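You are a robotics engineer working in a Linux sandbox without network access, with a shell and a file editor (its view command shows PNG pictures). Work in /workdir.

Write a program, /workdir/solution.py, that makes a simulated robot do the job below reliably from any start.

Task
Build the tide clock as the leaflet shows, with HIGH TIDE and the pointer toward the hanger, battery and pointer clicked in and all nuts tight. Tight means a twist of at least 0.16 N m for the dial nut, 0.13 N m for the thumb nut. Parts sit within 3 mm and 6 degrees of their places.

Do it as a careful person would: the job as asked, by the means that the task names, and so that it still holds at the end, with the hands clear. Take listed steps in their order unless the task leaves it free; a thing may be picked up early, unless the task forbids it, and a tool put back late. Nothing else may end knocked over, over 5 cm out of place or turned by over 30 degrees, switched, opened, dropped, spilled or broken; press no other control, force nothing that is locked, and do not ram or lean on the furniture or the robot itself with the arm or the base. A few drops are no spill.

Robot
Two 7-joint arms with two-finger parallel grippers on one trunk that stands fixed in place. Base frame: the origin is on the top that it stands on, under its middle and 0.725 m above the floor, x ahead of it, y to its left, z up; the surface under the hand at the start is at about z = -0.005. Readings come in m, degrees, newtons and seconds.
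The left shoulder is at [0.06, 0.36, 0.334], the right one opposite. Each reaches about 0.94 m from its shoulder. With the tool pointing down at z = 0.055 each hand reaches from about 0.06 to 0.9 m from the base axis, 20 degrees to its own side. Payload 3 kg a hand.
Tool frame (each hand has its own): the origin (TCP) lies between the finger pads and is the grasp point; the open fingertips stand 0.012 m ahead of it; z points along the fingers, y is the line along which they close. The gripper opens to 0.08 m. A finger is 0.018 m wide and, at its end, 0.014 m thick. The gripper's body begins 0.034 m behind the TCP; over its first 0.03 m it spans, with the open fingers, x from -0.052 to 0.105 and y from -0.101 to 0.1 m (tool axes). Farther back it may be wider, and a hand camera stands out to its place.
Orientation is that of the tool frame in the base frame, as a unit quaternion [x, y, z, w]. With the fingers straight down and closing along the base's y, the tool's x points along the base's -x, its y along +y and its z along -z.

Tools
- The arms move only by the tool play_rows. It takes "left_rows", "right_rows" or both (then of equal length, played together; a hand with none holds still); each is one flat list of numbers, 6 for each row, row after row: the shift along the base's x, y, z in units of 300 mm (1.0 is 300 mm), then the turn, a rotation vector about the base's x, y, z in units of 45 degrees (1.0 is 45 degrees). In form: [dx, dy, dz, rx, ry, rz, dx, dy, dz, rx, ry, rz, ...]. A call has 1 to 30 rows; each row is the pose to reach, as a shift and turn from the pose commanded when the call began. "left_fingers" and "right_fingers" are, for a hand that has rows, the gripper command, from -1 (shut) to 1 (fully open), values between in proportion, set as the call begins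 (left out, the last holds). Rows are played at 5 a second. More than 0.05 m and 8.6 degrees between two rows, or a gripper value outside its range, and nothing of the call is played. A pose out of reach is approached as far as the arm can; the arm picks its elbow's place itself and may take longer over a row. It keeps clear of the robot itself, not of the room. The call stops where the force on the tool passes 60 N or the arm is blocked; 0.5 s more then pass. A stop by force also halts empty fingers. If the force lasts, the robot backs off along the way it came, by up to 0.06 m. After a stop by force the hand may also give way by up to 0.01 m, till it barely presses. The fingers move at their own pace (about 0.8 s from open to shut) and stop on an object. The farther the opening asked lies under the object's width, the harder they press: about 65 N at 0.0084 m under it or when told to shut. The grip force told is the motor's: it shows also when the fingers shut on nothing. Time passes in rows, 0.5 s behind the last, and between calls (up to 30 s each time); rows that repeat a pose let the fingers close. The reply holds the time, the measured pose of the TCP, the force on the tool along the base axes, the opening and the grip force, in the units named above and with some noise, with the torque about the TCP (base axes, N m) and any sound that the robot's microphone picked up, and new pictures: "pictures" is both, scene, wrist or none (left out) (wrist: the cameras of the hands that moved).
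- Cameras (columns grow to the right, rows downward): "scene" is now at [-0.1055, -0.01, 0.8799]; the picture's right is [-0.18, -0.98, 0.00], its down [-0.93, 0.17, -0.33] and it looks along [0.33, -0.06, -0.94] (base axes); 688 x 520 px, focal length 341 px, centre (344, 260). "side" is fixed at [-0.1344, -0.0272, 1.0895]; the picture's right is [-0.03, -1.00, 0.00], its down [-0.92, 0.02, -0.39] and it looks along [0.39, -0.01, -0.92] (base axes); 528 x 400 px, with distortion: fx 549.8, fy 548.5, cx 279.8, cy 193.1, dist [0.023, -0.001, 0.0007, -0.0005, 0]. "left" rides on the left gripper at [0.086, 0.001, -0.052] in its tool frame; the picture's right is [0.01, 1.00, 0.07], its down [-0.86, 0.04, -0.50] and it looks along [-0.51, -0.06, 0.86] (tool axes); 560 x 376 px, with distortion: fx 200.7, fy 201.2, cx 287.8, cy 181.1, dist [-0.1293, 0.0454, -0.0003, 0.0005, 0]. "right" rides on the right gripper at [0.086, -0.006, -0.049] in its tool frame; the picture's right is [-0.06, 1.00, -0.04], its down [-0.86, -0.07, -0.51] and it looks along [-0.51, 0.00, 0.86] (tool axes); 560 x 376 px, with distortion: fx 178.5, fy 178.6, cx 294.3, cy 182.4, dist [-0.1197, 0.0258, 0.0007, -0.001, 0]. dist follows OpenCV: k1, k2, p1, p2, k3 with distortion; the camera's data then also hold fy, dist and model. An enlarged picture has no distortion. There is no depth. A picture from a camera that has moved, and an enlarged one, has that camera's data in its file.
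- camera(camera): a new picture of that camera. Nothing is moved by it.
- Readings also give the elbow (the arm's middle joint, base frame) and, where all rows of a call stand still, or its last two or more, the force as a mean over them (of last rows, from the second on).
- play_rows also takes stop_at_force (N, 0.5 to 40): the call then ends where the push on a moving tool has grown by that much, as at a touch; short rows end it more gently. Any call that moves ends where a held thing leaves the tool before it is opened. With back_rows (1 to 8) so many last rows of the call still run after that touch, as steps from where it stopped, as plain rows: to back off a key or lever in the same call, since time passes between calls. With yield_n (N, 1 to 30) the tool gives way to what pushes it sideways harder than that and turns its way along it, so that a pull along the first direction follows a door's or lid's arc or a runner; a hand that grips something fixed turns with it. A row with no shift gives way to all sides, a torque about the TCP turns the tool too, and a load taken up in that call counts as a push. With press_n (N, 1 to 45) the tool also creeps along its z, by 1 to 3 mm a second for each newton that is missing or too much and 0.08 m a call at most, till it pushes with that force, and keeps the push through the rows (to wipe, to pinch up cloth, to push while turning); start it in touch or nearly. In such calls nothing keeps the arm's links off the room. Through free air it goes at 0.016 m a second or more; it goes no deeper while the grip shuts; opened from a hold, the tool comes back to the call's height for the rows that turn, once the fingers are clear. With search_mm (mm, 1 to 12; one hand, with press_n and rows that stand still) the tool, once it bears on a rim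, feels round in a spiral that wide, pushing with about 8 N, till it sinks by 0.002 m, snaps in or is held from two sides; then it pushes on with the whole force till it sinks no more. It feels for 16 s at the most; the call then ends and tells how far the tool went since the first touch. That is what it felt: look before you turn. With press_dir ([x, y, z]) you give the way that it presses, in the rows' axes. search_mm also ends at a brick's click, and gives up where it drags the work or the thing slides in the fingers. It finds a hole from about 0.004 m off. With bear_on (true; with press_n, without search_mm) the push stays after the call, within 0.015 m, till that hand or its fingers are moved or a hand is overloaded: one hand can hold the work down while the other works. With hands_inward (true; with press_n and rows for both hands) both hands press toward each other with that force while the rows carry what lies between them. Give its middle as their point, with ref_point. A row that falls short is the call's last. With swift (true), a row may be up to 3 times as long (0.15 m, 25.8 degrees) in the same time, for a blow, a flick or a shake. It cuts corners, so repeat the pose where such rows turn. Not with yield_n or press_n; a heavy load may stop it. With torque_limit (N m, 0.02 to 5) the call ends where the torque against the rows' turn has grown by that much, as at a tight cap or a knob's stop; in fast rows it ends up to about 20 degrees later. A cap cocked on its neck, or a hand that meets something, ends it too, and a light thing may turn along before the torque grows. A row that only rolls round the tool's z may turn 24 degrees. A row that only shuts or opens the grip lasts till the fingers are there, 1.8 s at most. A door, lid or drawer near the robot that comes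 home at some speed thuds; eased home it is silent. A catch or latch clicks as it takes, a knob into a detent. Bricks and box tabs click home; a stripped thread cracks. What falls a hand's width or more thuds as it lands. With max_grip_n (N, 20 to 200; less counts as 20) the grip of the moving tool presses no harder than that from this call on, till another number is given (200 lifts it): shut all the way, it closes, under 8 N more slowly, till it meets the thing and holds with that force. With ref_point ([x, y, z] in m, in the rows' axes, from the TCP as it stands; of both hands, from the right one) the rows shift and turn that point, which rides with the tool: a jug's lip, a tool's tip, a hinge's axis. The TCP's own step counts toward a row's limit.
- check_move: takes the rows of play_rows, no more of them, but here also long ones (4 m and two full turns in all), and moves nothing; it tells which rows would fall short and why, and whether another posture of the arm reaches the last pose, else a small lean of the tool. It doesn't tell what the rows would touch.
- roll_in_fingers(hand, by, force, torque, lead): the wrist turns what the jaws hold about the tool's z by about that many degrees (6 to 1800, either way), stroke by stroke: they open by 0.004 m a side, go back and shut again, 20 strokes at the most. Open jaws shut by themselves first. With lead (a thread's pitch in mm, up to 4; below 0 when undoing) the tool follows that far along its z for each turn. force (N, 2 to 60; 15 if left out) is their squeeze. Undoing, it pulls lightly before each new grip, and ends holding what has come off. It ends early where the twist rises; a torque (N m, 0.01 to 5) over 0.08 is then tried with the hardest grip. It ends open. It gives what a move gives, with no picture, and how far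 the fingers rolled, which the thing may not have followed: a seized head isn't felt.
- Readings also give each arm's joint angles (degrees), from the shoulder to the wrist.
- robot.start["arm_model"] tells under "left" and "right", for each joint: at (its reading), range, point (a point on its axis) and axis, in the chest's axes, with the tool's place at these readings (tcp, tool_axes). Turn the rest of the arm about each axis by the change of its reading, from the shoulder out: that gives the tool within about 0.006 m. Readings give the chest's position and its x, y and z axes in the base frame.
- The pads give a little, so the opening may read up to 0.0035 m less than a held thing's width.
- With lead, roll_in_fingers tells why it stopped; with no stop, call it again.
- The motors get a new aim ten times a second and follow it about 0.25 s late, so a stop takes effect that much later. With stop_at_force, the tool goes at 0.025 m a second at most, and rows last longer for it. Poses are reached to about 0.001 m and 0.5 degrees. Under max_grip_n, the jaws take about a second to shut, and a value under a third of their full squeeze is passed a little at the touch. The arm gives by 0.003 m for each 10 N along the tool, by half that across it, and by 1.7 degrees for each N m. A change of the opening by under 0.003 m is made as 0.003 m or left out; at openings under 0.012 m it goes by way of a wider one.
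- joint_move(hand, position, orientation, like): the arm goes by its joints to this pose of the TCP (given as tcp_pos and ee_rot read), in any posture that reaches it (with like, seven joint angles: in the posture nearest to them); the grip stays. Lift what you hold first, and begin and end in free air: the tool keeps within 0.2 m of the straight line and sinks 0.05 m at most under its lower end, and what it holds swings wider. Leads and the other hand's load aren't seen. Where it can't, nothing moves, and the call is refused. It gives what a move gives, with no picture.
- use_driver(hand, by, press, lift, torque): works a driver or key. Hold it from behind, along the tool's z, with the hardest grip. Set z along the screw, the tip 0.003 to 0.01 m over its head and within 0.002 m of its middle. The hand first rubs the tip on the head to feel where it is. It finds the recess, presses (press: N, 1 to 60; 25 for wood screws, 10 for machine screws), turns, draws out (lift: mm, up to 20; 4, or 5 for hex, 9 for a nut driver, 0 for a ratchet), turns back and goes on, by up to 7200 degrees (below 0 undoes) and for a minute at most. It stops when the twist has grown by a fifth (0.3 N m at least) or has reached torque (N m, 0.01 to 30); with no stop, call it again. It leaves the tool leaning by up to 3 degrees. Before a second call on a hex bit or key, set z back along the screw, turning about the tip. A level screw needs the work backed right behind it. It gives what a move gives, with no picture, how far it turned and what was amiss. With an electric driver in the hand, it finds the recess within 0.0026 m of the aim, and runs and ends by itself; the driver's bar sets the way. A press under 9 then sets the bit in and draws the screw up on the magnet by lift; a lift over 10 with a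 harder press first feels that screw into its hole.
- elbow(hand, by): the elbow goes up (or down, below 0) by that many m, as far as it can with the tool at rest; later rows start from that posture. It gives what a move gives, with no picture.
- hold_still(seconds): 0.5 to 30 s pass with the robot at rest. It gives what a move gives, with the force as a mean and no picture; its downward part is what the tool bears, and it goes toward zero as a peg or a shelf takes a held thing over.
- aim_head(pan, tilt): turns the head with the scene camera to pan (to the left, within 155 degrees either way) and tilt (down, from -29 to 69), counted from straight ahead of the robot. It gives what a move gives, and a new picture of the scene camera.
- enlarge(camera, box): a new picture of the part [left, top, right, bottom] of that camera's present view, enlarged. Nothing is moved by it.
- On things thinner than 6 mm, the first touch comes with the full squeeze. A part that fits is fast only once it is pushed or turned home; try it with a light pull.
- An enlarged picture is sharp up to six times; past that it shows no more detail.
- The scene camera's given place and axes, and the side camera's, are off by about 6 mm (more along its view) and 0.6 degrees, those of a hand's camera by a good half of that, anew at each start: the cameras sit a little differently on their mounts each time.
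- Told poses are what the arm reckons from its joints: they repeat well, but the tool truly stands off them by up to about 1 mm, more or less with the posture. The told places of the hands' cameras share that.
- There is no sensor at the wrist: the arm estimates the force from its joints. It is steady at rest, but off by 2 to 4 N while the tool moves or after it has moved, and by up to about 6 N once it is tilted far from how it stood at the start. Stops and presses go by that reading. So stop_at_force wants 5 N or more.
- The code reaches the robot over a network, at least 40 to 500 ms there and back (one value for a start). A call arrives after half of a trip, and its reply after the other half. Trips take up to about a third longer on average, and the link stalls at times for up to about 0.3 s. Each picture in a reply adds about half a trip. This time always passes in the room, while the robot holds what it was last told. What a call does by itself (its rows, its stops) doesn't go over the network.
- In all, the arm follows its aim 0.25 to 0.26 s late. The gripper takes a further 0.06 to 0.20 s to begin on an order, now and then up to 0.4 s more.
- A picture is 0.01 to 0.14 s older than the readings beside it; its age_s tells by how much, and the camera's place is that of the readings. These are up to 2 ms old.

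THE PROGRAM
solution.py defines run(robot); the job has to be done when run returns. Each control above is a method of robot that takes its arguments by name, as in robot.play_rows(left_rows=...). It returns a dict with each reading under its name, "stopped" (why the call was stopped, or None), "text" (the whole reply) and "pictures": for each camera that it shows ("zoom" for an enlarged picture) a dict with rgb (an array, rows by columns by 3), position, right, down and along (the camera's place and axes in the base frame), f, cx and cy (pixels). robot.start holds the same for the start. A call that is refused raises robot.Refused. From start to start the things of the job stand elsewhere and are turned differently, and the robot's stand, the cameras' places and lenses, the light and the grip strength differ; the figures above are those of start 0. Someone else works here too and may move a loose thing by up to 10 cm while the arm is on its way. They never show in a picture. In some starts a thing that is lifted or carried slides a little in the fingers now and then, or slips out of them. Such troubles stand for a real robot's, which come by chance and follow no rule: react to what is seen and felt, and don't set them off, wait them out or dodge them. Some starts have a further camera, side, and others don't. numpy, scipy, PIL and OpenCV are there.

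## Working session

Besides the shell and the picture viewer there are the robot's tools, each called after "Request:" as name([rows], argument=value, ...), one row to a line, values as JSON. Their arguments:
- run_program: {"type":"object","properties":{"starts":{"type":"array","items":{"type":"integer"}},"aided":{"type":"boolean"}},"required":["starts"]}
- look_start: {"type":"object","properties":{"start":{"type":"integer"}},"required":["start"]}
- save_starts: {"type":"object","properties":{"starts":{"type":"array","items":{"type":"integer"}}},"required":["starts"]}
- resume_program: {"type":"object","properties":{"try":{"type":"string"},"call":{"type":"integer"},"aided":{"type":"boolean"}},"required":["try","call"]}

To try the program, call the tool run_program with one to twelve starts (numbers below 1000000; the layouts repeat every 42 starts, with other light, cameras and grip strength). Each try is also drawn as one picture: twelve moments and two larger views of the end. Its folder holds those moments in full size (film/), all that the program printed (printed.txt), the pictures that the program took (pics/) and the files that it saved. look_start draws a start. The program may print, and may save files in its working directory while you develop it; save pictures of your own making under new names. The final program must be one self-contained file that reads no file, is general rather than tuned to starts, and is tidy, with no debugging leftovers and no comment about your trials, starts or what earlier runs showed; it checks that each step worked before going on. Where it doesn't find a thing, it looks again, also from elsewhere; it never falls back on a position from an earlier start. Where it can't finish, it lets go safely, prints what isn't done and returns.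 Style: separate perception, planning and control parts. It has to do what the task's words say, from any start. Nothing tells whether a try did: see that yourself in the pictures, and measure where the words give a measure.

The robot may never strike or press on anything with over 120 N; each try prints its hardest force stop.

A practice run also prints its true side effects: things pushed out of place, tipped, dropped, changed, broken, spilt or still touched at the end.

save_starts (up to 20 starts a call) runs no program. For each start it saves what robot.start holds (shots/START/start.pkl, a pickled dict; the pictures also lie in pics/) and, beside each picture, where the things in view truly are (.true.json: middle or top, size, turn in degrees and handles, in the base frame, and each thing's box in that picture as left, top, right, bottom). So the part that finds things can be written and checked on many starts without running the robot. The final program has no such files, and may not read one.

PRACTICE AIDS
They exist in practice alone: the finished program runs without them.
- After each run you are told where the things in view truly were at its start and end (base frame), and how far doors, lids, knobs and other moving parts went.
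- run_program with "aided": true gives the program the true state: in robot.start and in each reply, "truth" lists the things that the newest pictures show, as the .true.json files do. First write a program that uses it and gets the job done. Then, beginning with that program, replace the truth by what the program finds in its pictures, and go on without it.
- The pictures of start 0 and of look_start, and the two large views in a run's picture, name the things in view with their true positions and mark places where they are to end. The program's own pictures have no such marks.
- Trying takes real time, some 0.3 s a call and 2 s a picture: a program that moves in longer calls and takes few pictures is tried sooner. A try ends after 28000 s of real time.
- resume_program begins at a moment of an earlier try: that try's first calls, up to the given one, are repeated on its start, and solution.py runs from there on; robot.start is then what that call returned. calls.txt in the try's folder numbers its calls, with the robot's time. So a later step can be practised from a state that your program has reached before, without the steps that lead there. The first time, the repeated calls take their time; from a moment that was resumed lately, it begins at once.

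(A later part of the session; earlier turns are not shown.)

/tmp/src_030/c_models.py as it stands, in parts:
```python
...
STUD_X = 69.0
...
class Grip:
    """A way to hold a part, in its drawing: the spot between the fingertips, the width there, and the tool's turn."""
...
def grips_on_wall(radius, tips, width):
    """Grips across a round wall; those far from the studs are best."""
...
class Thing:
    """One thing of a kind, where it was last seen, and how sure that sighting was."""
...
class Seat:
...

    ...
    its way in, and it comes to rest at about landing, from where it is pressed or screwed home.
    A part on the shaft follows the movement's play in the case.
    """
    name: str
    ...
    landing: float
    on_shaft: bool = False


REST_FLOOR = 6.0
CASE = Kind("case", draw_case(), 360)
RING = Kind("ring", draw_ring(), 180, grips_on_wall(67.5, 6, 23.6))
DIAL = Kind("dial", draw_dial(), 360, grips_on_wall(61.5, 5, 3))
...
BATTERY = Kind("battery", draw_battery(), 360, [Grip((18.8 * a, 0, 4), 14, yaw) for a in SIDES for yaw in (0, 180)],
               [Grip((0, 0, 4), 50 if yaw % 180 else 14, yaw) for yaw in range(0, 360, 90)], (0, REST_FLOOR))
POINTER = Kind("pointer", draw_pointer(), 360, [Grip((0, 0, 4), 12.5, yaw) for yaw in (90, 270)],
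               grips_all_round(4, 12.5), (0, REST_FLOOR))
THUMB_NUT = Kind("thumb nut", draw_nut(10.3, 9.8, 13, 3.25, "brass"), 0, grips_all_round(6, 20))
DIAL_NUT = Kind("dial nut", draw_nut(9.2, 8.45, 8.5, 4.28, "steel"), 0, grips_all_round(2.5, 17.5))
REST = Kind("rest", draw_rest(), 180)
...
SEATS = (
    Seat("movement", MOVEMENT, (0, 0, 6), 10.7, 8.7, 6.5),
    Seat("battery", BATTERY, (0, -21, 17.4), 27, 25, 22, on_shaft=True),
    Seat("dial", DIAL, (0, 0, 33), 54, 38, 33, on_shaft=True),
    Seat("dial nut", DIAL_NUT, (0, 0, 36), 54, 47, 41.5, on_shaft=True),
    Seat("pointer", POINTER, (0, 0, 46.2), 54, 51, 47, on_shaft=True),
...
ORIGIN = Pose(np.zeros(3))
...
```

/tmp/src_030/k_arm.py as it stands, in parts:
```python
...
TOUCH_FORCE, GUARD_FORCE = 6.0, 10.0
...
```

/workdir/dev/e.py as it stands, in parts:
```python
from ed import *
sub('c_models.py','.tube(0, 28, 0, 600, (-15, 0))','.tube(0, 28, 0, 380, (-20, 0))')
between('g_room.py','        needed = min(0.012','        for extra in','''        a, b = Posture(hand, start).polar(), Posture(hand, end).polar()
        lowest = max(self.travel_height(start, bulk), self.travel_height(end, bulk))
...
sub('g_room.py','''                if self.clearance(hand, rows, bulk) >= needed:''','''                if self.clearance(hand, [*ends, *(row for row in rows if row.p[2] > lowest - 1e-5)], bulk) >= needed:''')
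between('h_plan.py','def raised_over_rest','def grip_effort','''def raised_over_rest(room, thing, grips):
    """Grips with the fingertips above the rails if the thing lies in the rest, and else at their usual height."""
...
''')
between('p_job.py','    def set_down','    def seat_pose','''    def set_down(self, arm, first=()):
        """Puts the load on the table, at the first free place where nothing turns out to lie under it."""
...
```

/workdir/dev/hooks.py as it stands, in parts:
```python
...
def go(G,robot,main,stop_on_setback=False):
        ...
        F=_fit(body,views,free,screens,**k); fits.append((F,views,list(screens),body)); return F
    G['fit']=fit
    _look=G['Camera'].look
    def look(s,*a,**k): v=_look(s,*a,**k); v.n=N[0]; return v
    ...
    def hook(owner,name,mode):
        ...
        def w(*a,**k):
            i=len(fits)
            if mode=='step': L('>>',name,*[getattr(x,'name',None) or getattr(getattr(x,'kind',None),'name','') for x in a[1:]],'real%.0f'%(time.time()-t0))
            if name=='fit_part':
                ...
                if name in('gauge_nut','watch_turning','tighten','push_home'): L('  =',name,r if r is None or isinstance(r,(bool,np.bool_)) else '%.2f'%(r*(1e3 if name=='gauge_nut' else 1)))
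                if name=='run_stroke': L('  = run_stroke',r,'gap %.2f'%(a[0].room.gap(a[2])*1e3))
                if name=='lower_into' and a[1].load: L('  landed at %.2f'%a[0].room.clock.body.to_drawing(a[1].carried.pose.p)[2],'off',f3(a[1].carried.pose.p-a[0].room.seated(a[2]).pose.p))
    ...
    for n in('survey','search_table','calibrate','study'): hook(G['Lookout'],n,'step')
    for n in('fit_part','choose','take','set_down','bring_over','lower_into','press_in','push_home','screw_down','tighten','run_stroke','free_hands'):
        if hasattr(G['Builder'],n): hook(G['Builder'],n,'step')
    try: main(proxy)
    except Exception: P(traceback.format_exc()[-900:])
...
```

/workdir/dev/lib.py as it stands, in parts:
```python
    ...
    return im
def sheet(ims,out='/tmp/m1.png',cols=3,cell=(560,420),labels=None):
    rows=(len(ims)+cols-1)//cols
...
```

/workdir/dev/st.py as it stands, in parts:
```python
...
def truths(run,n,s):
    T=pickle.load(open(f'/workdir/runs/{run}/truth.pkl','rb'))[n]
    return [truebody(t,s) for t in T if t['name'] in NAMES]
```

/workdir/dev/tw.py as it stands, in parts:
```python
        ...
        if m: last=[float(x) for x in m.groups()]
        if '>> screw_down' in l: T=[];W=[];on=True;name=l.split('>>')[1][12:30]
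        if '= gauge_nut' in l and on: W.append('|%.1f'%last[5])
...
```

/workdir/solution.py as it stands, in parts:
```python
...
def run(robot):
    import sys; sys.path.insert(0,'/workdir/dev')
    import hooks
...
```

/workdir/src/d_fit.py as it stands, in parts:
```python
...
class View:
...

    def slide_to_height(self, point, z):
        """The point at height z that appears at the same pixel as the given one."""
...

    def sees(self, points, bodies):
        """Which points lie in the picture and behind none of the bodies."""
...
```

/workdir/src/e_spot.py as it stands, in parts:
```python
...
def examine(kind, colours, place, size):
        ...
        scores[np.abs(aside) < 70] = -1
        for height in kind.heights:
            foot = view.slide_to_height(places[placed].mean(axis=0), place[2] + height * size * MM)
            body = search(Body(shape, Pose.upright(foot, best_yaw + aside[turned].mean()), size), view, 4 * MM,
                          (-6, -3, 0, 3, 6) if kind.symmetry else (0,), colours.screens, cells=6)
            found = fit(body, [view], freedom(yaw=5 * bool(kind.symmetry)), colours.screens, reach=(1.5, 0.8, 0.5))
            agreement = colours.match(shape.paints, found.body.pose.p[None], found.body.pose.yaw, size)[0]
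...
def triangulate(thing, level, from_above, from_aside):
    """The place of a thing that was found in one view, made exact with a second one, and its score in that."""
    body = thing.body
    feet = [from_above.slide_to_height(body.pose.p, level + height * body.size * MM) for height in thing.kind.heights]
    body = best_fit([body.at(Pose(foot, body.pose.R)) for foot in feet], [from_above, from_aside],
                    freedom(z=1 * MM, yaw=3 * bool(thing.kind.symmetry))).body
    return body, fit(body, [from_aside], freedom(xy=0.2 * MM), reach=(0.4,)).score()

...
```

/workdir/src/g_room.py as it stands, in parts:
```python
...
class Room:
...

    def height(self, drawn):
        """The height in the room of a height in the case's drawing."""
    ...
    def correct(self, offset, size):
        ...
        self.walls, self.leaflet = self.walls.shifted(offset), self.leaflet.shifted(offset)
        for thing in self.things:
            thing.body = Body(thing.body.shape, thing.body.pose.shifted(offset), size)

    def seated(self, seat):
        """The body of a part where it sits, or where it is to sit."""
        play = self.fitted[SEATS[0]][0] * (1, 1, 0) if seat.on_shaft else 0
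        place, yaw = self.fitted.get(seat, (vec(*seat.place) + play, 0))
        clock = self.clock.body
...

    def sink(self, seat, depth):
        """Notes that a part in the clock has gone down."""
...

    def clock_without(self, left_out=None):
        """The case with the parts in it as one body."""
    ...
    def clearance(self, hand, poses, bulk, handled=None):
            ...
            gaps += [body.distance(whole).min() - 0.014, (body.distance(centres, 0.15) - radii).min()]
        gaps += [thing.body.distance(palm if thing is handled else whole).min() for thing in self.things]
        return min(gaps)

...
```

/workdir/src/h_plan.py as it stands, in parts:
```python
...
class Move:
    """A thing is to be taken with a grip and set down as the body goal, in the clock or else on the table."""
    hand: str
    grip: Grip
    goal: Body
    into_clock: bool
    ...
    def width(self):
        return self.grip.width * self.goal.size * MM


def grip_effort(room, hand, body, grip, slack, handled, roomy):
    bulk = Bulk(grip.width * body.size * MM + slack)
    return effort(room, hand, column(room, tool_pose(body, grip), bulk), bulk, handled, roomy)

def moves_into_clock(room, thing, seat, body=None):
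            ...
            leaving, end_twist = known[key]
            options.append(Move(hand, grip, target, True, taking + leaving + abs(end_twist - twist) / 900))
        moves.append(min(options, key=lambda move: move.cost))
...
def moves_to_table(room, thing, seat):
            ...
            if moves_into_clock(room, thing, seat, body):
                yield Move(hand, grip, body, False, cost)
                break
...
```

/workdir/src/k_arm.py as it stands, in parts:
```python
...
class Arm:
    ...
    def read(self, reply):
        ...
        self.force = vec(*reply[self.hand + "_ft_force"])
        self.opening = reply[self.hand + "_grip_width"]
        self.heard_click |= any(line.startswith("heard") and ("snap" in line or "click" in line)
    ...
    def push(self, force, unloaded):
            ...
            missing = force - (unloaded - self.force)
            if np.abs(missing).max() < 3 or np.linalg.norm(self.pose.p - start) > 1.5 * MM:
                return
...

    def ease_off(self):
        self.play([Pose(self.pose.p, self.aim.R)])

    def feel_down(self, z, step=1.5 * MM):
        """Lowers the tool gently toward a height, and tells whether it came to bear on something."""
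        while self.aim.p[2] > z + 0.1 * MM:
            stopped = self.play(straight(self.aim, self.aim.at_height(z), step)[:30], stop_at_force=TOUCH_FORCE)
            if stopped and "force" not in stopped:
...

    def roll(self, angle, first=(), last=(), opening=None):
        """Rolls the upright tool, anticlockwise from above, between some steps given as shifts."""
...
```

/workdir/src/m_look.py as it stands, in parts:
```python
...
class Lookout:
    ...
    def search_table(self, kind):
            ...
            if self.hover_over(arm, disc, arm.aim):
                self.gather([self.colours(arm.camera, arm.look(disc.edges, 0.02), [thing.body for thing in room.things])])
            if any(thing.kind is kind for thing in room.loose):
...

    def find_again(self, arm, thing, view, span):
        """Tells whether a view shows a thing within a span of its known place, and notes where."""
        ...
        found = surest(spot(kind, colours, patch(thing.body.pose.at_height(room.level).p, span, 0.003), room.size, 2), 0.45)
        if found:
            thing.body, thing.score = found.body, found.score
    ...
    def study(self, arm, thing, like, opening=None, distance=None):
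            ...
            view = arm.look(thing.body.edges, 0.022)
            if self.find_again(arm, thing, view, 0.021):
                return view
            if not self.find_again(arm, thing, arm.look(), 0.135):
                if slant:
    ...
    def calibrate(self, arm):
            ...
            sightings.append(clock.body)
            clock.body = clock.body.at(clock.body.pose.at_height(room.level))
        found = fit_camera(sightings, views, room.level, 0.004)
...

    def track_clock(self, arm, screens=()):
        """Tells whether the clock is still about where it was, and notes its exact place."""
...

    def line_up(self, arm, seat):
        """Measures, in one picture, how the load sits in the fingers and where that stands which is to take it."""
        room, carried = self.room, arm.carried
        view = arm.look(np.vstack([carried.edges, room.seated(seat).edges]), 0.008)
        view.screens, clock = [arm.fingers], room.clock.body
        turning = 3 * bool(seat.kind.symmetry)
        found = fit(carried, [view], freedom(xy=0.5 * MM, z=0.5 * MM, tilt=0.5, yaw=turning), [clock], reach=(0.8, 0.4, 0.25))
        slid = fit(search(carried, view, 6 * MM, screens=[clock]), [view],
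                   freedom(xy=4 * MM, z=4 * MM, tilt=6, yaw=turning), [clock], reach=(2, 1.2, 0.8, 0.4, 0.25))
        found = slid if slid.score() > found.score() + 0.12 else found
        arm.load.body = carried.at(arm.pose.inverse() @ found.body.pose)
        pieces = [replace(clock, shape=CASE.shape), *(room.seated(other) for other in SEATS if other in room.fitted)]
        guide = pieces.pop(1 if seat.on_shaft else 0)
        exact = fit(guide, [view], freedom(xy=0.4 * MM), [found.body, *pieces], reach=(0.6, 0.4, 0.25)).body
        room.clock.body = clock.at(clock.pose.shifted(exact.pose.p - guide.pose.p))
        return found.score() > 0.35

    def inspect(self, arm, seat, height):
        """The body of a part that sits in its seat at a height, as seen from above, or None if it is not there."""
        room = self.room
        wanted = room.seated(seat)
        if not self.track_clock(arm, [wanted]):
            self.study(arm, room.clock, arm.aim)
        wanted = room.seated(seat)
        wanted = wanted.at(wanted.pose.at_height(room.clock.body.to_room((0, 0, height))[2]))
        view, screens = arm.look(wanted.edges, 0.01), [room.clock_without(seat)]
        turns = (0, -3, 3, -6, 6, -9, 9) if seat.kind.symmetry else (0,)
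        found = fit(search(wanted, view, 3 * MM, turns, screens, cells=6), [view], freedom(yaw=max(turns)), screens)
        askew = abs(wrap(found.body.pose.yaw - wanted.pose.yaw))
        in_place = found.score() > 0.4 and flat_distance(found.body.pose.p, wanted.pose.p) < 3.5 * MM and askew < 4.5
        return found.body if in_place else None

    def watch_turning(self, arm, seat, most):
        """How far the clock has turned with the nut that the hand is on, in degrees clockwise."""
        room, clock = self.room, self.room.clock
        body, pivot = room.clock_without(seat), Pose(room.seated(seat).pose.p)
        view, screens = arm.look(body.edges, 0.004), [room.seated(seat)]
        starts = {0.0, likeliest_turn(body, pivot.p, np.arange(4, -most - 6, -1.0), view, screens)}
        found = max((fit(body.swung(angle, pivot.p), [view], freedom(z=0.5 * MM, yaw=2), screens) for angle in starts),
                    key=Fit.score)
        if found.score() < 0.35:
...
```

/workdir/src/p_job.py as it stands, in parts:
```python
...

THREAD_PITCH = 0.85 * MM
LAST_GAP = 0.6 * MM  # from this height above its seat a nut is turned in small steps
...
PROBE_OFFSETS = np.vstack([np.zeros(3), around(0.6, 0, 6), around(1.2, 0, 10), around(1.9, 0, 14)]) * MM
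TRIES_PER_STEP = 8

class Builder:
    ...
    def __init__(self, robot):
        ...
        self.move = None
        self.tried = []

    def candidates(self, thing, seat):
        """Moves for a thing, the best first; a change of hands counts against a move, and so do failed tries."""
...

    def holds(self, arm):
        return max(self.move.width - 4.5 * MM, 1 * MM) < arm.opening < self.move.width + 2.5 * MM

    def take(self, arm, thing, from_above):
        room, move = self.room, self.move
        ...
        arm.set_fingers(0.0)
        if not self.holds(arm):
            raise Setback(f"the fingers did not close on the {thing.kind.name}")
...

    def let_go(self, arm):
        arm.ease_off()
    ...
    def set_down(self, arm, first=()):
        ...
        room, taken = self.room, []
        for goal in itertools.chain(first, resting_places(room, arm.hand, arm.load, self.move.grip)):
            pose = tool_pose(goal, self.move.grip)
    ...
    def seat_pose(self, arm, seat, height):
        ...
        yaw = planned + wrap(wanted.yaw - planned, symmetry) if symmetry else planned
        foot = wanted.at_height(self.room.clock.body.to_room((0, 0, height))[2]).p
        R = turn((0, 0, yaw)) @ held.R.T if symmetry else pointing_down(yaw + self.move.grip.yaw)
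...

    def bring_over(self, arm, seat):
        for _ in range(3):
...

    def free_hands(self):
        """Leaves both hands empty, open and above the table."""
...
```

```bash
cd /workdir && cat > /tmp/e2.py <<'EOF'
import sys; sys.path.insert(0,'/workdir/dev')
from ed import *
# ---- models
sub('c_models.py','grips_on_wall(67.5, 6, 23.6)','grips_on_wall(67.5, 4.5, 23.6)')
sub('c_models.py','''    A part on the shaft follows the movement's play in the case.
''','''    A part on the shaft follows the movement's play in the case. It is put in turned by lead, if a nut will drag it back.
''')
sub('c_models.py','''    on_shaft: bool = False
''','''    on_shaft: bool = False
    lead: float = 0.0
''')
sub('c_models.py','54, 38, 33, on_shaft=True)','54, 38, 33, on_shaft=True, lead=1.5)')
# ---- views
between('d_fit.py','    def slide_to_height(','    def sees(','''    def slide(self, body, z):
        """A body moved along the line of sight until it stands at height z."""
        ray = body.pose.p - self.pose.p
        return body.shifted(ray * (z - body.pose.p[2]) / ray[2])

''')
between('e_spot.py','        for height in kind.heights:\n            foot','            found = fit(body, [view], freedom(yaw=5','''        rough = Body(shape, Pose.upright(places[placed].mean(axis=0), best_yaw + aside[turned].mean()), size)
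        for height in kind.heights:
            body = search(view.slide(rough, place[2] + height * size * MM), view, 4 * MM,
                          (-6, -3, 0, 3, 6) if kind.symmetry else (0,), colours.screens, cells=6)
''')
between('e_spot.py','    body = thing.body\n    feet','    return body, fit(body, [from_aside]','''    guesses = [from_above.slide(thing.body, level + height * thing.body.size * MM) for height in thing.kind.heights]
    body = best_fit(guesses, [from_above, from_aside], freedom(z=1 * MM, yaw=3 * bool(thing.kind.symmetry))).body
''')
# ---- room
sub('g_room.py','''    def height(self, drawn):''','''    def screens(self, but=None):
        """The things that may hide another one; the rest does not, as things lie in it."""
        return [thing.body for thing in self.things if thing is not but and thing.kind is not REST]

    def height(self, drawn):''')
sub('g_room.py','(vec(*seat.place) + play, 0))','(vec(*seat.place) + play, seat.lead))')
between('g_room.py','    def sink(','    def clock_without','''    def set_gap(self, seat, gap):
        self.build_in(seat, self.seated(seat).shifted(UP * (gap - self.gap(seat))))

    def skew(self, seat):
        """How far a part in the clock is turned from the way that it was meant to point."""
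        return self.fitted[seat][1] - seat.lead

''')
sub('g_room.py','''        gaps += [thing.body.distance(palm if thing is handled else whole).min() for thing in self.things]
''','''        for thing in self.things:
            cradles = handled and thing.kind is REST and flat_distance(thing.body.pose.p, handled.body.pose.p) < 0.022
            gaps.append(thing.body.distance(palm if thing is handled or cradles else whole).min())
''')
# ---- plan
sub('h_plan.py','''    """A thing is to be taken with a grip and set down as the body goal, in the clock or else on the table."""
    hand: str
    grip: Grip
''','''    """A thing is to be taken with a grip from source to goal, which is in the clock or else on the table."""
    hand: str
    grip: Grip
    source: Body
''')
sub('h_plan.py','Move(hand, grip, target, True,','Move(hand, grip, body, target, True,')
sub('h_plan.py','Move(hand, grip, body, False, cost)','Move(hand, grip, thing.body, body, False, cost)')
sub('h_plan.py','''        return self.grip.width * self.goal.size * MM
''','''        return self.grip.width * self.goal.size * MM

    def fills(self, opening):
        """Whether fingers that shut to an opening have the thing between them."""
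        return max(self.width - 4.5 * MM, 1 * MM) < opening < self.width + 2.5 * MM
''')
# ---- arm
sub('k_arm.py','''        self.opening = reply''','''        self.twist = reply[self.hand + "_ft_torque"][2]
        self.opening = reply''')
sub('k_arm.py','''            if np.abs(missing).max() < 3 or np''','''            missing[np.abs(missing) < 3] = 0
            if not missing.any() or np''')
between('k_arm.py','    def ease_off(','    def feel_down','''    def ease_off(self):
        """Takes the push off the tool, so that it does not spring forward when it lets go."""
        if np.linalg.norm(self.aim.p - self.pose.p) > 5 * MM:
            self.play([Pose(self.pose.p, self.aim.R)])
        self.play([Pose(self.pose.p, self.aim.R)])

''')
between('k_arm.py','    def roll(','','''    def roll(self, angle, opening=None, end=None):
        """Rolls the upright tool, anticlockwise from above; it may open first, and go on to a point afterwards."""
        count = max(math.ceil(abs(angle) / ROLL_STEP), 1)
        rows = [self.aim.nudged(vec(0, 0, 0, 0, 0, angle * (k + 1) / count)) for k in range(count)]
        stopped = self.play([self.aim, self.aim, *rows, Pose(end, rows[-1].R)] if opening else rows, opening)
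        if stopped:
            raise Setback(f"the {self.hand} hand was stopped while turning: {stopped}")


''')
# ---- look
sub('m_look.py','arm.look(disc.edges, 0.02), [thing.body for thing in room.things])','arm.look(disc.edges, 0.02), room.screens())')
between('m_look.py','    def find_again(','        if found:','''    def find_again(self, arm, thing, view, span, least):
        """Tells whether a view shows a thing within a span of its known place with some score, and notes where."""
        room = self.room
        colours = self.colours(arm.camera, view, room.screens(thing))
        kind = thing.kind if arm.calibrated else replace(thing.kind, heights=(0, -7, 7, -14, 14))
        found = surest(spot(kind, colours, patch(thing.body.pose.at_height(room.level).p, span, 0.003), room.size, 2), least)
''')
sub('m_look.py','view, 0.021):','view, 0.021, 0.45):')
sub('m_look.py','arm.look(), 0.135):','arm.look(), 0.135, 0.53):')
sub('m_look.py','clock.body = clock.body.at(clock.body.pose.at_height(room.level))','clock.body = clock.body.at_height(room.level)')
between('m_look.py','    def track_clock(','','''    def fix_clock(self, view, screens, by_movement=False):
        """Makes the clock's place exact by the edges of the case alone, or of the movement alone."""
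        room, clock = self.room, self.room.clock
        pieces = [replace(clock.body, shape=CASE.shape), *(room.seated(seat) for seat in SEATS if seat in room.fitted)]
        guide, turns = (pieces.pop(1), [0]) if by_movement else (pieces.pop(0), [0, -1.5, 1.5])
        found = best_fit([guide.swung(angle) for angle in turns], [view], freedom(xy=0.6 * MM, z=0.5 * MM, yaw=max(turns) / 2),
                         [*screens, *pieces], reach=(0.8, 0.4, 0.25))
        if found.score() > 0.4:
            exact = view.slide(found.body, guide.pose.p[2])
            clock.body = clock.body.at(exact.pose @ guide.pose.inverse() @ clock.body.pose)

    def track_clock(self, arm, screens=()):
        """Tells whether the clock is still about where it was, and notes its exact place."""
        clock = self.room.clock
        view = arm.look(clock.body.edges, 0.006)
        body = search(clock.body, view, 3 * MM, (0, -2, 2), screens, cells=4)
        found = fit(body, [view], freedom(z=1 * MM, yaw=2), screens)
        if found.score() < 0.4:
            return False
        clock.body = view.slide(found.body, self.room.level)
        self.fix_clock(view, screens)
        return True

    def line_up(self, arm, seat):
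        """Measures, in one picture, how the load sits in the fingers and where that stands which is to take it."""
        room, carried, tool = self.room, arm.carried, arm.pose
        view = arm.look(np.vstack([carried.edges, room.seated(seat).edges]), 0.008)
        view.screens, screens = [arm.fingers], [room.clock.body]
        turning = 3 * bool(seat.kind.symmetry)
        found = fit(carried, [view], freedom(xy=0.5 * MM, z=0.5 * MM, tilt=0.5, yaw=turning), screens, reach=(0.8, 0.4, 0.25))
        if found.score() < 0.7:
            guesses = [search(carried, view, 6 * MM, screens=screens)]
            guesses += [carried.swung(angle, tool.p, axis) for axis in tool.R.T[:2] for angle in (-8, -5, -2.5, 2.5, 5, 8)]
            slid = best_fit(guesses, [view], freedom(xy=2 * MM, z=2 * MM, tilt=3, yaw=turning), screens, pivot=tool.p)
            found = slid if slid.score() > found.score() + 0.1 else found
        if found.score() < 0.35:
            return False
        arm.load.body = carried.at(tool.inverse() @ found.body.pose)
        self.fix_clock(view, [found.body], seat.on_shaft)
        return True

    def inspect(self, arm, seat):
        """Looks at a part in the clock, from several sides if need be, and notes how it sits or that it is not there."""
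        room = self.room
        for aside in (0, 90, -180):
            self.study(arm, room.clock, arm.aim.nudged(vec(0, 0, 0, 0, 0, aside)))
            self.track_clock(arm, [room.seated(seat)])
            part, screens = room.seated(seat), [room.clock_without(seat)]
            view = arm.look(part.edges, 0.01)
            turns = sorted(range(-18, 19, 3), key=abs) if seat.kind.symmetry else [0]
            found = fit(search(part, view, 3 * MM, turns, screens, cells=6), [view], freedom(z=0.7 * MM, yaw=max(turns)), screens)
            if found.score() > 0.4 and flat_distance(found.body.pose.p, part.pose.p) < 3.5 * MM:
                return room.build_in(seat, view.slide(found.body, part.pose.p[2]))
        room.build_in(seat, None)
        raise Setback(f"the {seat.name} is not in its place")

    def watch_turning(self, arm, seat, most):
        """How far the clock has turned with the nut that the hand is on, in degrees clockwise."""
        room, clock = self.room, self.room.clock
        body, nut = room.clock_without(seat), room.seated(seat)
        view = arm.look(body.edges, 0.004)
        turns = {0.0, likeliest_turn(body, nut.pose.p, np.arange(4, -most - 6, -1.0), view, [nut])}
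        found = best_fit([body.swung(angle, nut.pose.p) for angle in turns], [view], freedom(z=1 * MM, yaw=2), [nut])
        if found.score() < 0.3:
            raise Setback("the clock has moved away under the hand")
        clock.body = clock.body.at(view.slide(found.body, room.level).pose)
        return wrap(body.pose.yaw - found.body.pose.yaw)

    def gauge_nut(self, arm, seat):
        """How far the nut between the fingers seems to stand above its seat."""
        room = self.room
        nut, known = room.seated(seat), room.clock_without(seat)
        view = arm.look(nut.edges, 0.016)
        clock = fit(known, [view], freedom(xy=1 * MM), [nut], reach=(0.8, 0.4, 0.25)).body
        guesses = [nut.shifted(clock.pose.p - known.pose.p + UP * rise) for rise in vec(0, -1, 1) * MM]
        found = best_fit(guesses, [view], freedom(xy=0.0, z=1 * MM), [clock], reach=(0.5, 0.3, 0.2))
        return room.gap(seat) + found.body.pose.p[2] - nut.pose.p[2]


''')
EOF
python /tmp/e2.py
cat > src/n_screw.py <<'EOF'
# ======================================================================================
# Control: screwing down a nut
# ======================================================================================

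THREAD_PITCH, THREAD_LENGTH = 1.0 * MM, 12 * MM
LAST_GAP = 0.6 * MM  # from this height above its seat a nut is turned in small steps
TIGHTENING_STEP, SMALL_STEP, LARGE_STEP, TIGHTENING_TURN = 10.0, 15.0, 150.0, 55.0
HOLDING_FORCES = {DIAL_NUT: (6.0, 12.0, 20.0), THUMB_NUT: (6.0, 20.0, 34.0)}
MOST_TWIST = 0.45


class Screwing:
    """Screws down a nut that sits on its thread.

    Only the table's friction holds the clock. So it starts to turn along when the nut comes down on its seat,
    and from then on the hand presses it onto the table to get the nut tight.
    """

    def __init__(self, lookout, arm, seat, move):
        self.lookout, self.room, self.arm, self.seat, self.move = lookout, lookout.room, arm, seat, move
        self.wide = move.width + SLACK_TO_TAKE
        self.advance, self.first_gaps, self.idle_twists = 0.0, [self.room.gap(seat)], []
        self.span, self.opening, self.unloaded, self.gripped_at = 0.0, arm.opening, arm.force, arm.pose.p

    @property
    def point(self):
        """Where the tool holds the nut, by what was last seen of it."""
        return tool_pose(self.room.seated(self.seat), self.move.grip).p - UP * min(self.room.gap(self.seat), 0)

    def approach(self):
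        arm, point = self.arm, self.point
        start = Pose(point, pointing_down(stroke_range(self.room, arm.hand, point, self.wide)[1]))
        if not arm.travel(start.raised(0.025), self.wide) or arm.feel_down(point[2] + 1 * MM):
            raise Setback(f"the {arm.hand} hand cannot get round the {self.seat.name}")

    def regrip(self):
        """Opens round the nut, rolls back by whole facets and shuts on it again."""
        arm = self.arm
        arm.ease_off()
        point = self.point if flat_distance(self.point, arm.pose.p) > 2.5 * MM else arm.pose.at_height(self.point[2]).p
        low, high = stroke_range(self.room, arm.hand, point, self.wide)
        yaw = Posture(arm.hand, arm.aim).yaw
        back = max((high - yaw + 1) // 45 * 45, 0)
        arm.roll(back, self.wide, point)
        arm.set_fingers(0.0)
        self.span, self.opening, self.unloaded, self.gripped_at = yaw + back - low, arm.opening, arm.force, arm.pose.p
        if not self.move.fills(arm.opening) or self.span < SMALL_STEP:
            raise Setback(f"the {arm.hand} hand cannot turn the {self.seat.name}")

    def turn(self, angle):
        """Turns the hand clockwise; tells how far the clock went round with it, and whether the fingers slipped."""
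        arm = self.arm
        arm.roll(-angle)
        along = self.lookout.watch_turning(arm, self.seat, angle)
        self.span -= angle
        self.advance += (angle - along) / 360 * THREAD_PITCH * self.room.size
        self.room.set_gap(self.seat, np.median(self.first_gaps) - self.advance)
        slipped = abs(arm.opening - self.opening) > 0.5 * MM
        if slipped:
            self.opening = arm.opening
        return along if along > 4.5 else 0.0, slipped

    def run_down(self):
        """Turns the nut, in smaller steps as it nears its seat; tells whether it came to hold against the hand."""
        while self.advance < THREAD_LENGTH:
            if self.span < SMALL_STEP:
                self.regrip()
                self.first_gaps.append(self.lookout.gauge_nut(self.arm, self.seat) + self.advance)
                self.arm.bear_down(HOLDING_FORCES[self.seat.kind][0])
            turns_left = (self.room.gap(self.seat) - LAST_GAP) / THREAD_PITCH
            resisted = any(self.turn(min(self.span, np.clip(0.4 * 360 * turns_left, SMALL_STEP, LARGE_STEP))))
            self.idle_twists.append(self.arm.twist)
            if resisted:
                return True
        return False

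    def tighten(self):
        """Turns the nut on, pressing harder each time the clock turns along; tells whether it held against the hand."""
        arm, forces = self.arm, list(HOLDING_FORCES[self.seat.kind])
        turned, resisted = 0.0, False
        while forces and turned < TIGHTENING_TURN:
            if self.span < TIGHTENING_STEP or np.linalg.norm(arm.pose.p - self.gripped_at) > 1.3 * MM:
                self.regrip()
            inward = (self.room.clock.body.pose.p - arm.pose.p) * (1, 1, 0) / (STUD_X * MM)
            arm.push(forces[0] * (0.2 * inward - UP), self.unloaded)
            along, slipped = self.turn(TIGHTENING_STEP)
            if arm.twist - np.median(self.idle_twists) > MOST_TWIST and resisted:
                break
            turned += TIGHTENING_STEP - along
            resisted = resisted or slipped or along > 0
            if along:
                forces.pop(0)
        return resisted

    def run(self):
        """Tells whether the nut came tight."""
        if np.linalg.norm(self.arm.pose.p - self.point) > 0.008:
            self.approach()
        while self.run_down():
            if self.tighten():
                return True
        return False


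EOF
cat > /tmp/e3.py <<'EOF'
import sys; sys.path.insert(0,'/workdir/dev')
from ed import *
between('p_job.py','THREAD_PITCH =','TRIES_PER_STEP','''CLICK_FORCES = (10, 17, 24, 31, 38, 44, 50, 54)
PROBE_OFFSETS = np.vstack([np.zeros((2, 3)), around(0.8, 0, 5), around(1.6, 0, 8)]) * MM
''')
sub('p_job.py','''        self.tried = []
''','''        self.tried = []
        self.fast = False
''')
between('p_job.py','    def holds(','    def take(','')
s=open('/workdir/src/p_job.py').read().replace('self.holds(arm)','self.move.fills(arm.opening)'); open('/workdir/src/p_job.py','w').write(s)
between('p_job.py','    def take(','    def let_go(','''    def hover(self, arm, thing):
        """Brings the open fingers over a thing."""
        move = self.move
        height = max(thing.body.top + 0.004 - thing.body.to_room(move.grip.spot)[2], 0.016)
        if not arm.travel(tool_pose(thing.body, move.grip).raised(height), move.width + SLACK_TO_TAKE):
            raise Setback(f"there is no way to the {thing.kind.name}")

    def grasp(self, arm, thing):
        pose = tool_pose(thing.body, self.move.grip)
        arm.go(pose.at_height(arm.aim.p[2]))
        if arm.feel_down(pose.p[2], 2.5 * MM):
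            raise Setback(f"the fingers met something above the {thing.kind.name}")
        arm.set_fingers(0.0)
        if not self.move.fills(arm.opening):
            raise Setback(f"the fingers did not close on the {thing.kind.name}")

    def take(self, arm, thing, from_above):
        self.hover(arm, thing)
        thing.body, score = triangulate(thing, self.room.level, from_above, arm.look(thing.body.edges, 0.012))
        if score < 0.35:
            raise Setback(f"the {thing.kind.name} is no longer under the hand")
        self.grasp(arm, thing)
        held = thing.body.at(arm.pose.inverse() @ thing.body.pose)
        arm.load = Thing(thing.kind, held.shifted(held.to_room(self.move.grip.spot) * (0, -1, 0)))
        self.room.loose.remove(thing)
        arm.rise()

''')
sub('p_job.py','resting_places(room, arm.hand, arm.load, self.move.grip)):','resting_places(room, arm.hand, arm.load, self.move.grip), [self.move.source]):')
sub('p_job.py','foot = wanted.at_height(self.room.clock.body.to_room((0, 0, height))[2]).p','foot = wanted.at_height(self.room.height(height)).p')
between('p_job.py','    def bring_over(','    def free_hands(','''    def line_up(self, arm, seat):
        if not self.move.fills(arm.opening) or not self.lookout.line_up(arm, seat):
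            raise Setback(f"the {seat.name} has slipped in the fingers")

    def bring_over(self, arm, seat):
        for _ in range(3):
            if not arm.travel(self.seat_pose(arm, seat, CASE.shape.height).raised(0.018)):
                raise Setback(f"there is no way to the clock with the {seat.name}")
            if self.lookout.track_clock(arm):
                return self.line_up(arm, seat)
            self.lookout.study(arm, self.room.clock, arm.aim)
        raise Setback("the clock is not under the hand")

    def lower_into(self, arm, seat):
        """Lowers the load until it rests inside its seat; if it stops higher, lines it up anew and tries a little aside."""
        for offset in PROBE_OFFSETS:
            arm.go(self.seat_pose(arm, seat, seat.entry + 5))
            self.line_up(arm, seat)
            arm.go(self.seat_pose(arm, seat, seat.entry + 3).shifted(offset))
            if not arm.feel_down(self.seat_pose(arm, seat, seat.place[2] - 4).p[2], 1 * MM):
                break
            if seat.kind in (DIAL, RING):
                self.line_up(arm, seat)
            if arm.carried.pose.p[2] < self.room.height(seat.inside):
                return
            if not self.lookout.track_clock(arm):
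                break
        raise Setback(f"the {seat.name} does not go into its place")

    def push_home(self, arm, z):
        """Presses harder and harder until something clicks or the tool is down at a height; tells if either came about."""
        unloaded = arm.force - UP * TOUCH_FORCE
        for force in CLICK_FORCES:
            if arm.heard_click or arm.pose.p[2] < z:
                return True
            arm.push(-force * UP, unloaded)
        return arm.heard_click

    def press_in(self, arm, seat):
        """Clicks in a part that lies on its catch, with the tips of the shut fingers."""
        room, part = self.room, self.room.seated(seat)
        top = part.to_room(vec(0, -4 * (seat.kind is BATTERY), seat.kind.shape.height)) - UP * room.gap(seat)
        for pose in poses_to_press(room, arm.hand, top, part.pose.yaw + vec(90, 270)):
            if arm.travel(pose.raised(0.026), 0.0):
                arm.go(pose.raised(0.01))
                arm.feel_down(pose.p[2] - 2 * MM)
                self.push_home(arm, pose.p[2] - 1.5 * MM)
                home = arm.heard_click or arm.pose.p[2] < pose.p[2] + 1.5 * MM
                arm.rise(0.02)
                return home
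        return False

    def fasten(self, arm, seat):
        """Clicks a part in or screws it down, if it needs that, lets go of it, and notes whether it is fast."""
        if seat.kind in (DIAL_NUT, THUMB_NUT):
            arm.load = None
            self.fast = Screwing(self.lookout, arm, seat, self.move).run()
            self.let_go(arm)
        else:
            if arm.load and seat.kind is POINTER:
                self.push_home(arm, arm.pose.p[2] - 3 * MM)
            if arm.load:
                self.let_go(arm)
            self.fast = seat.kind not in (BATTERY, POINTER) or arm.heard_click or self.press_in(arm, seat)
        if self.fast:
            self.room.set_gap(seat, 0.0)

    def straighten(self, arm, seat):
        """Turns a part on the shaft until it points the right way."""
        part = Thing(seat.kind, self.room.seated(seat))
        self.hover(arm, part)
        self.grasp(arm, part)
        arm.go(tool_pose(part.body.swung(-self.room.skew(seat)), self.move.grip))
        self.let_go(arm)

    def insert(self, seat):
        """Brings a part from the table into its seat and fastens it."""
        room = self.room
        for _ in range(3):
            thing = self.lookout.find(seat.kind)
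            self.move, view = self.choose(thing, seat)
            arm = self.arms[self.move.hand]
            self.take(arm, thing, view)
            if self.move.into_clock:
                break
            self.set_down(arm, [self.move.goal])
        else:
            raise Setback(f"the {seat.name} cannot be taken so that it fits")
        self.bring_over(arm, seat)
        arm.heard_click = self.fast = False
        self.lower_into(arm, seat)
        room.build_in(seat, room.seated(seat).at_height(arm.carried.pose.p[2]))
        self.fasten(arm, seat)

    def fit_part(self, seat):
        """Puts a part in, and mends what a look at it shows, until it sits true and fast."""
        if seat not in self.room.fitted:
            self.insert(seat)
        arm = self.lookout.use(self.move.hand)
        for most_skew in (3.0, 3.0, 5.5, 5.5):
            self.lookout.inspect(arm, seat)
            if seat.kind in (DIAL, POINTER) and abs(self.room.skew(seat)) > most_skew:
                self.straighten(arm, seat)
            elif not self.fast:
                self.fasten(arm, seat)
            else:
                return self.tried.clear()
        raise Setback(f"the {seat.name} does not sit as it should")

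''')
sub('p_job.py','''until something clicks or the tool is down at a height; tells if either came about."""
        unloaded = arm.force - UP * TOUCH_FORCE
        for force in CLICK_FORCES:
            if arm.heard_click or arm.pose.p[2] < z:
                return True
            arm.push(-force * UP, unloaded)
        return arm.heard_click
''','''until something clicks or the tool is down at a height."""
        unloaded = arm.force - UP * TOUCH_FORCE
        for force in CLICK_FORCES:
            if not arm.heard_click and arm.pose.p[2] > z:
                arm.push(-force * UP, unloaded)
''')
H='/workdir/dev/hooks.py'
sub(H,"""                if name=='run_stroke': L('  = run_stroke',r,'gap %.2f'%(a[0].room.gap(a[2])*1e3))""","""                if name=='run_down': L('  = run_stroke',r,'gap %.2f'%(a[0].room.gap(a[0].seat)*1e3))""")
sub(H,"""for x in a[1:]],'real""","""for x in a[1:]],getattr(getattr(a[0],'seat',0),'name',''),'real""")
sub(H,"""'push_home','screw_down','tighten','run_stroke','free_hands'):""","""'push_home','straighten','free_hands'):""")
sub(H,"""    try: main(proxy)""","""    for n in('run','run_down','tighten'): hook(G['Screwing'],n,'step')
    try: main(proxy)""")
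sub(H,"""    G['fit']=fit
""","""    G['fit']=fit; _best=G['best_fit']
    def best_fit(*a,**k):
        i=len(fits); F=_best(*a,**k); fits[i:]=[x for x in fits[i:] if x[0] is F]; return F
    G['best_fit']=best_fit
""")
sub('/workdir/dev/tt.py',"'>> screw_down'","'>> run '")
sub('/workdir/dev/tw.py',"'>> screw_down'","'>> run '")
EOF
python /tmp/e3.py; python build.py && python -m pyflakes solution.py 2>&1 | head; awk 'length>130' solution.py | wc -l
```

```text
python3.13: No module named pyflakes
2
```

```bash
cd /workdir && cat > dev/t15.py <<'EOF'
from st import *
import time
cases=[('030_start12',392,409,(0,-67.5,6),360,(386.3,80.4,-149.6)),('030_start12',392,443,(0,-67.5,6),360,(387,80.2,-149.6)),('030_start12',469,486,(0,-67.5,6),180,(386.3,80.4,-149.6)),
('030_start4',388,407,(17.5,65.2,6),-15,(420.3,77.3,65.6)),('030_start4',388,415,(17.5,65.2,6),-15,(419.6,77.3,66)),('030_start3',347,364,(0,67.5,6),0,(388.3,10.2,-25.8)),('030_start3',347,369,(0,67.5,6),0,(388.3,10.2,-25.8))]
ims=[]
for run,sn,n,spot_,yaw,c in cases:
    B,seat=restore(run,sn); v=getview(run,n,B); arm=B.arms[pics(run)[n][0]]; room=B.room
    room.clock.body=room.clock_without().at(Pose.upright((c[0]*MM,c[1]*MM,room.level),c[2]))
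    b=Body(RING.shape,ORIGIN,room.size); arm.load=Thing(RING,b.at(tool_pose(b,Grip(spot_,23.6,yaw)).inverse()))
    arm.pose=v.tool; arm.opening=0.0225; arm.look=lambda *a:v
    t=time.time(); r=B.lookout.line_up(arm,seat); t=time.time()-t
    T=pickle.load(open(f'/workdir/runs/{run}/truth.pkl','rb'))[n]
    print(run,n,r,'%.1fs'%t,arm.carried.pose.p*1e3,'yaw %.1f tilt %.1f'%(arm.carried.pose.yaw,arm.carried.pose.tilt),'clock',room.clock.body.pose.p*1e3,'%.1f'%room.clock.body.pose.yaw,[(t['centre'],t['yaw'],t['tilt']) for t in T if 'ring' in t['name'] or 'case' in t['name']])
    ims.append(overlay([arm.carried,replace(room.clock.body,shape=CASE.shape)],v,[arm.carried]+[room.seated(s) for s in room.fitted]))
sheet(ims[:6],'/tmp/m1.png',3,(620,420))
EOF
cd dev && python t15.py
```

```text
030_start12 409 True 0.3s [385.1449  78.9627  78.8649] yaw -149.8 tilt 2.3 clock [386.1779  79.615   -6.257 ] -148.8 [([0.397, 0.061, 0.027], -149.0, 0), ([0.385, 0.079, 0.088], -150.0, 2)]
030_start12 443 False 0.3s [385.9021  80.1322  31.3581] yaw -150.9 tilt 1.2 clock [387.     80.2    -6.257] -149.6 [([0.397, 0.061, 0.027], -149.0, 0), ([0.386, 0.08, 0.05], -151.0, 10)]
030_start12 486 True 0.1s [386.2339  80.2859  77.6152] yaw -150.0 tilt 0.4 clock [386.5377  79.2314  -6.257 ] -149.2 [([0.397, 0.062, 0.027], -149.0, 0), ([0.386, 0.081, 0.087], -150.0, 0)]
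030_start4 407 True 0.1s [418.957   76.5068  83.6506] yaw -113.4 tilt 0.2 clock [421.8138  76.8245  -5.2054] 67.0 [([0.401, 0.086, 0.03], 67.0, 0), ([0.418, 0.077, 0.094], -113.0, 0)]
030_start4 415 True 0.3s [420.2233  75.9661  34.0918] yaw -114.7 tilt 5.0 clock [419.6     77.3     -5.2054] 66.0 [([0.399, 0.085, 0.03], 67.0, 0), ([0.42, 0.077, 0.048], -113.0, 5)]
030_start3 364 True 0.3s [388.1576   9.5769  79.7134] yaw 154.2 tilt 0.5 clock [388.2196  10.2169  -6.5096] -25.8 [([0.398, 0.03, 0.027], -26.0, 0), ([0.388, 0.009, 0.089], 154.0, 0)]
030_start3 369 True 0.3s [387.7503  10.4777  29.1007] yaw 154.4 tilt 0.2 clock [389.1113  10.572   -6.5096] -27.3 [([0.398, 0.03, 0.027], -26.0, 0), ([0.388, 0.01, 0.038], 154.0, 0)]
```

View /tmp/m1.png

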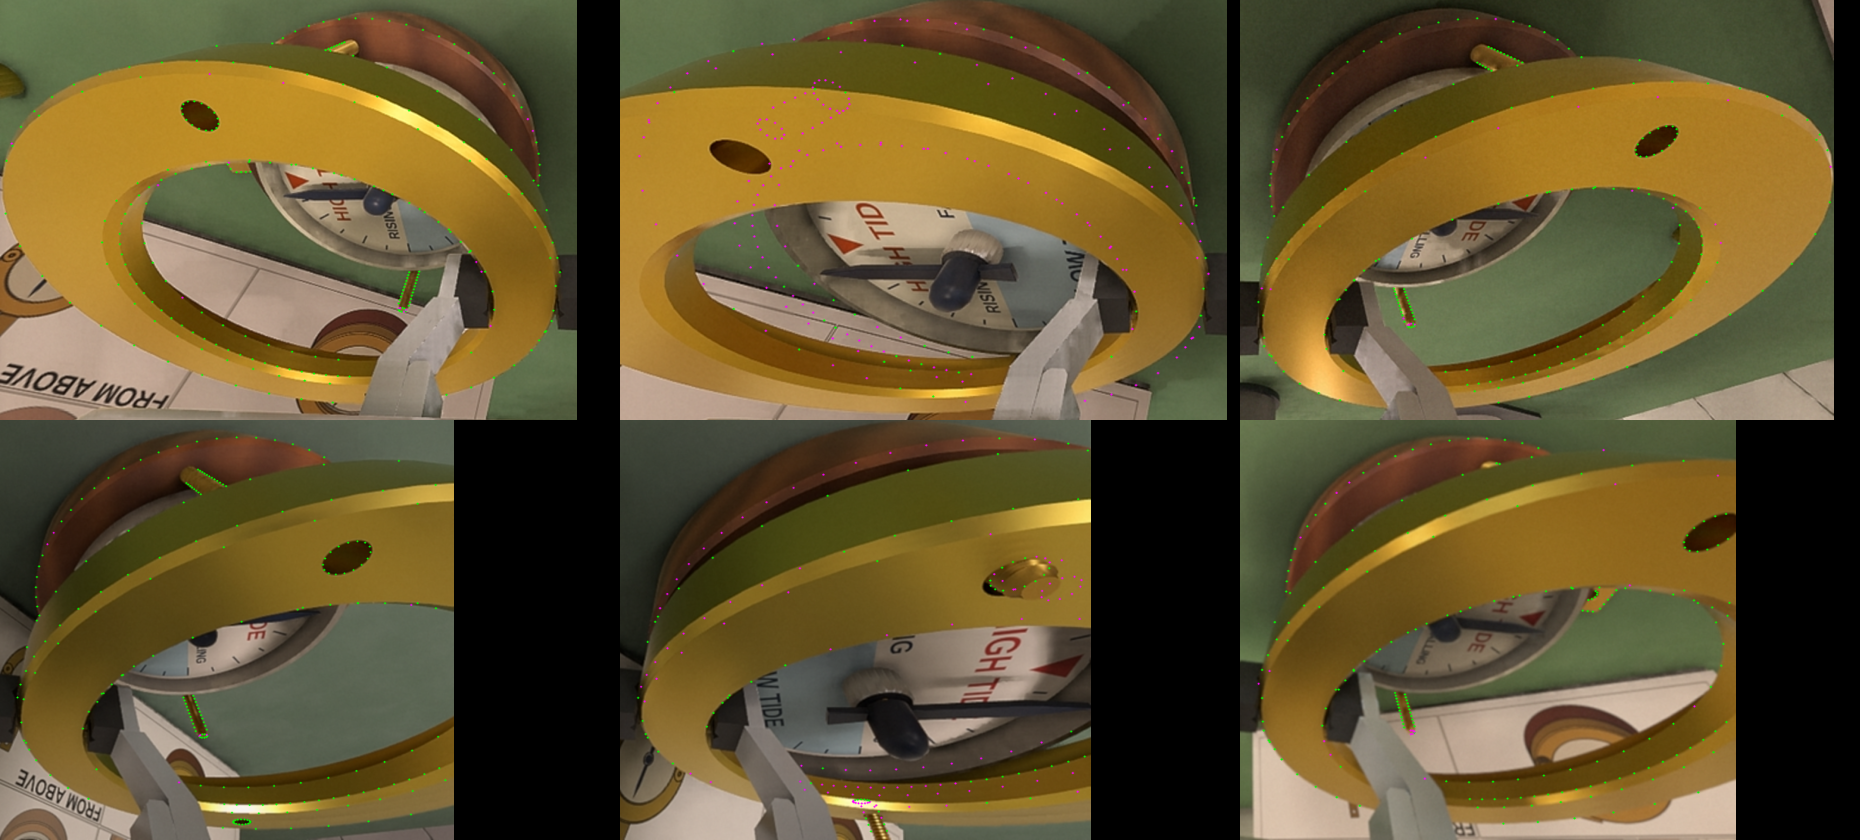

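```bash
cd /workdir && cat > /tmp/e4.py <<'EOF'
import sys; sys.path.insert(0,'/workdir/dev')
from ed import *
between('d_fit.py','def best_fit(','','''def best_fit(guesses, *args, bias=0.0, **options):
    """The best of the fits that begin at some guesses; that of the first guess counts for bias more."""
    fits = [fit(guess, *args, **options) for guess in guesses]
    return max(fits, key=lambda found: found.score() + bias * (found is fits[0]))


''')
sub('m_look.py','''[*screens, *pieces], reach=(0.8, 0.4, 0.25))''','''[*screens, *pieces], reach=(0.8, 0.4, 0.25), bias=0.12)''')
sub('m_look.py','''        if found.score() > 0.4:
            exact''','''        if found.score() > 0.45:
            exact''')
sub('m_look.py','''        self.fix_clock(view, [found.body], seat.on_shaft)
''','''        if found.body.pose.p[2] > room.height(seat.entry):
            self.fix_clock(view, [found.body], seat.on_shaft)
''')
sub('p_job.py','''            if arm.carried.pose.p[2] < self.room.height(seat.inside):''','''            if arm.carried.pose.p[2] < self.room.height(seat.inside) and (arm.carried.pose.tilt < 3.5 or not wide):''')
sub('p_job.py','''            if seat.kind in (DIAL, RING):
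''','''            if wide:
''')
sub('p_job.py','''        for offset in PROBE_OFFSETS:
''','''        wide = seat.kind in (DIAL, RING)
        for offset in PROBE_OFFSETS:
''')
EOF
python /tmp/e4.py
python build.py dev/x_once.py dev/x_log.py
```

```text
(no output)
```

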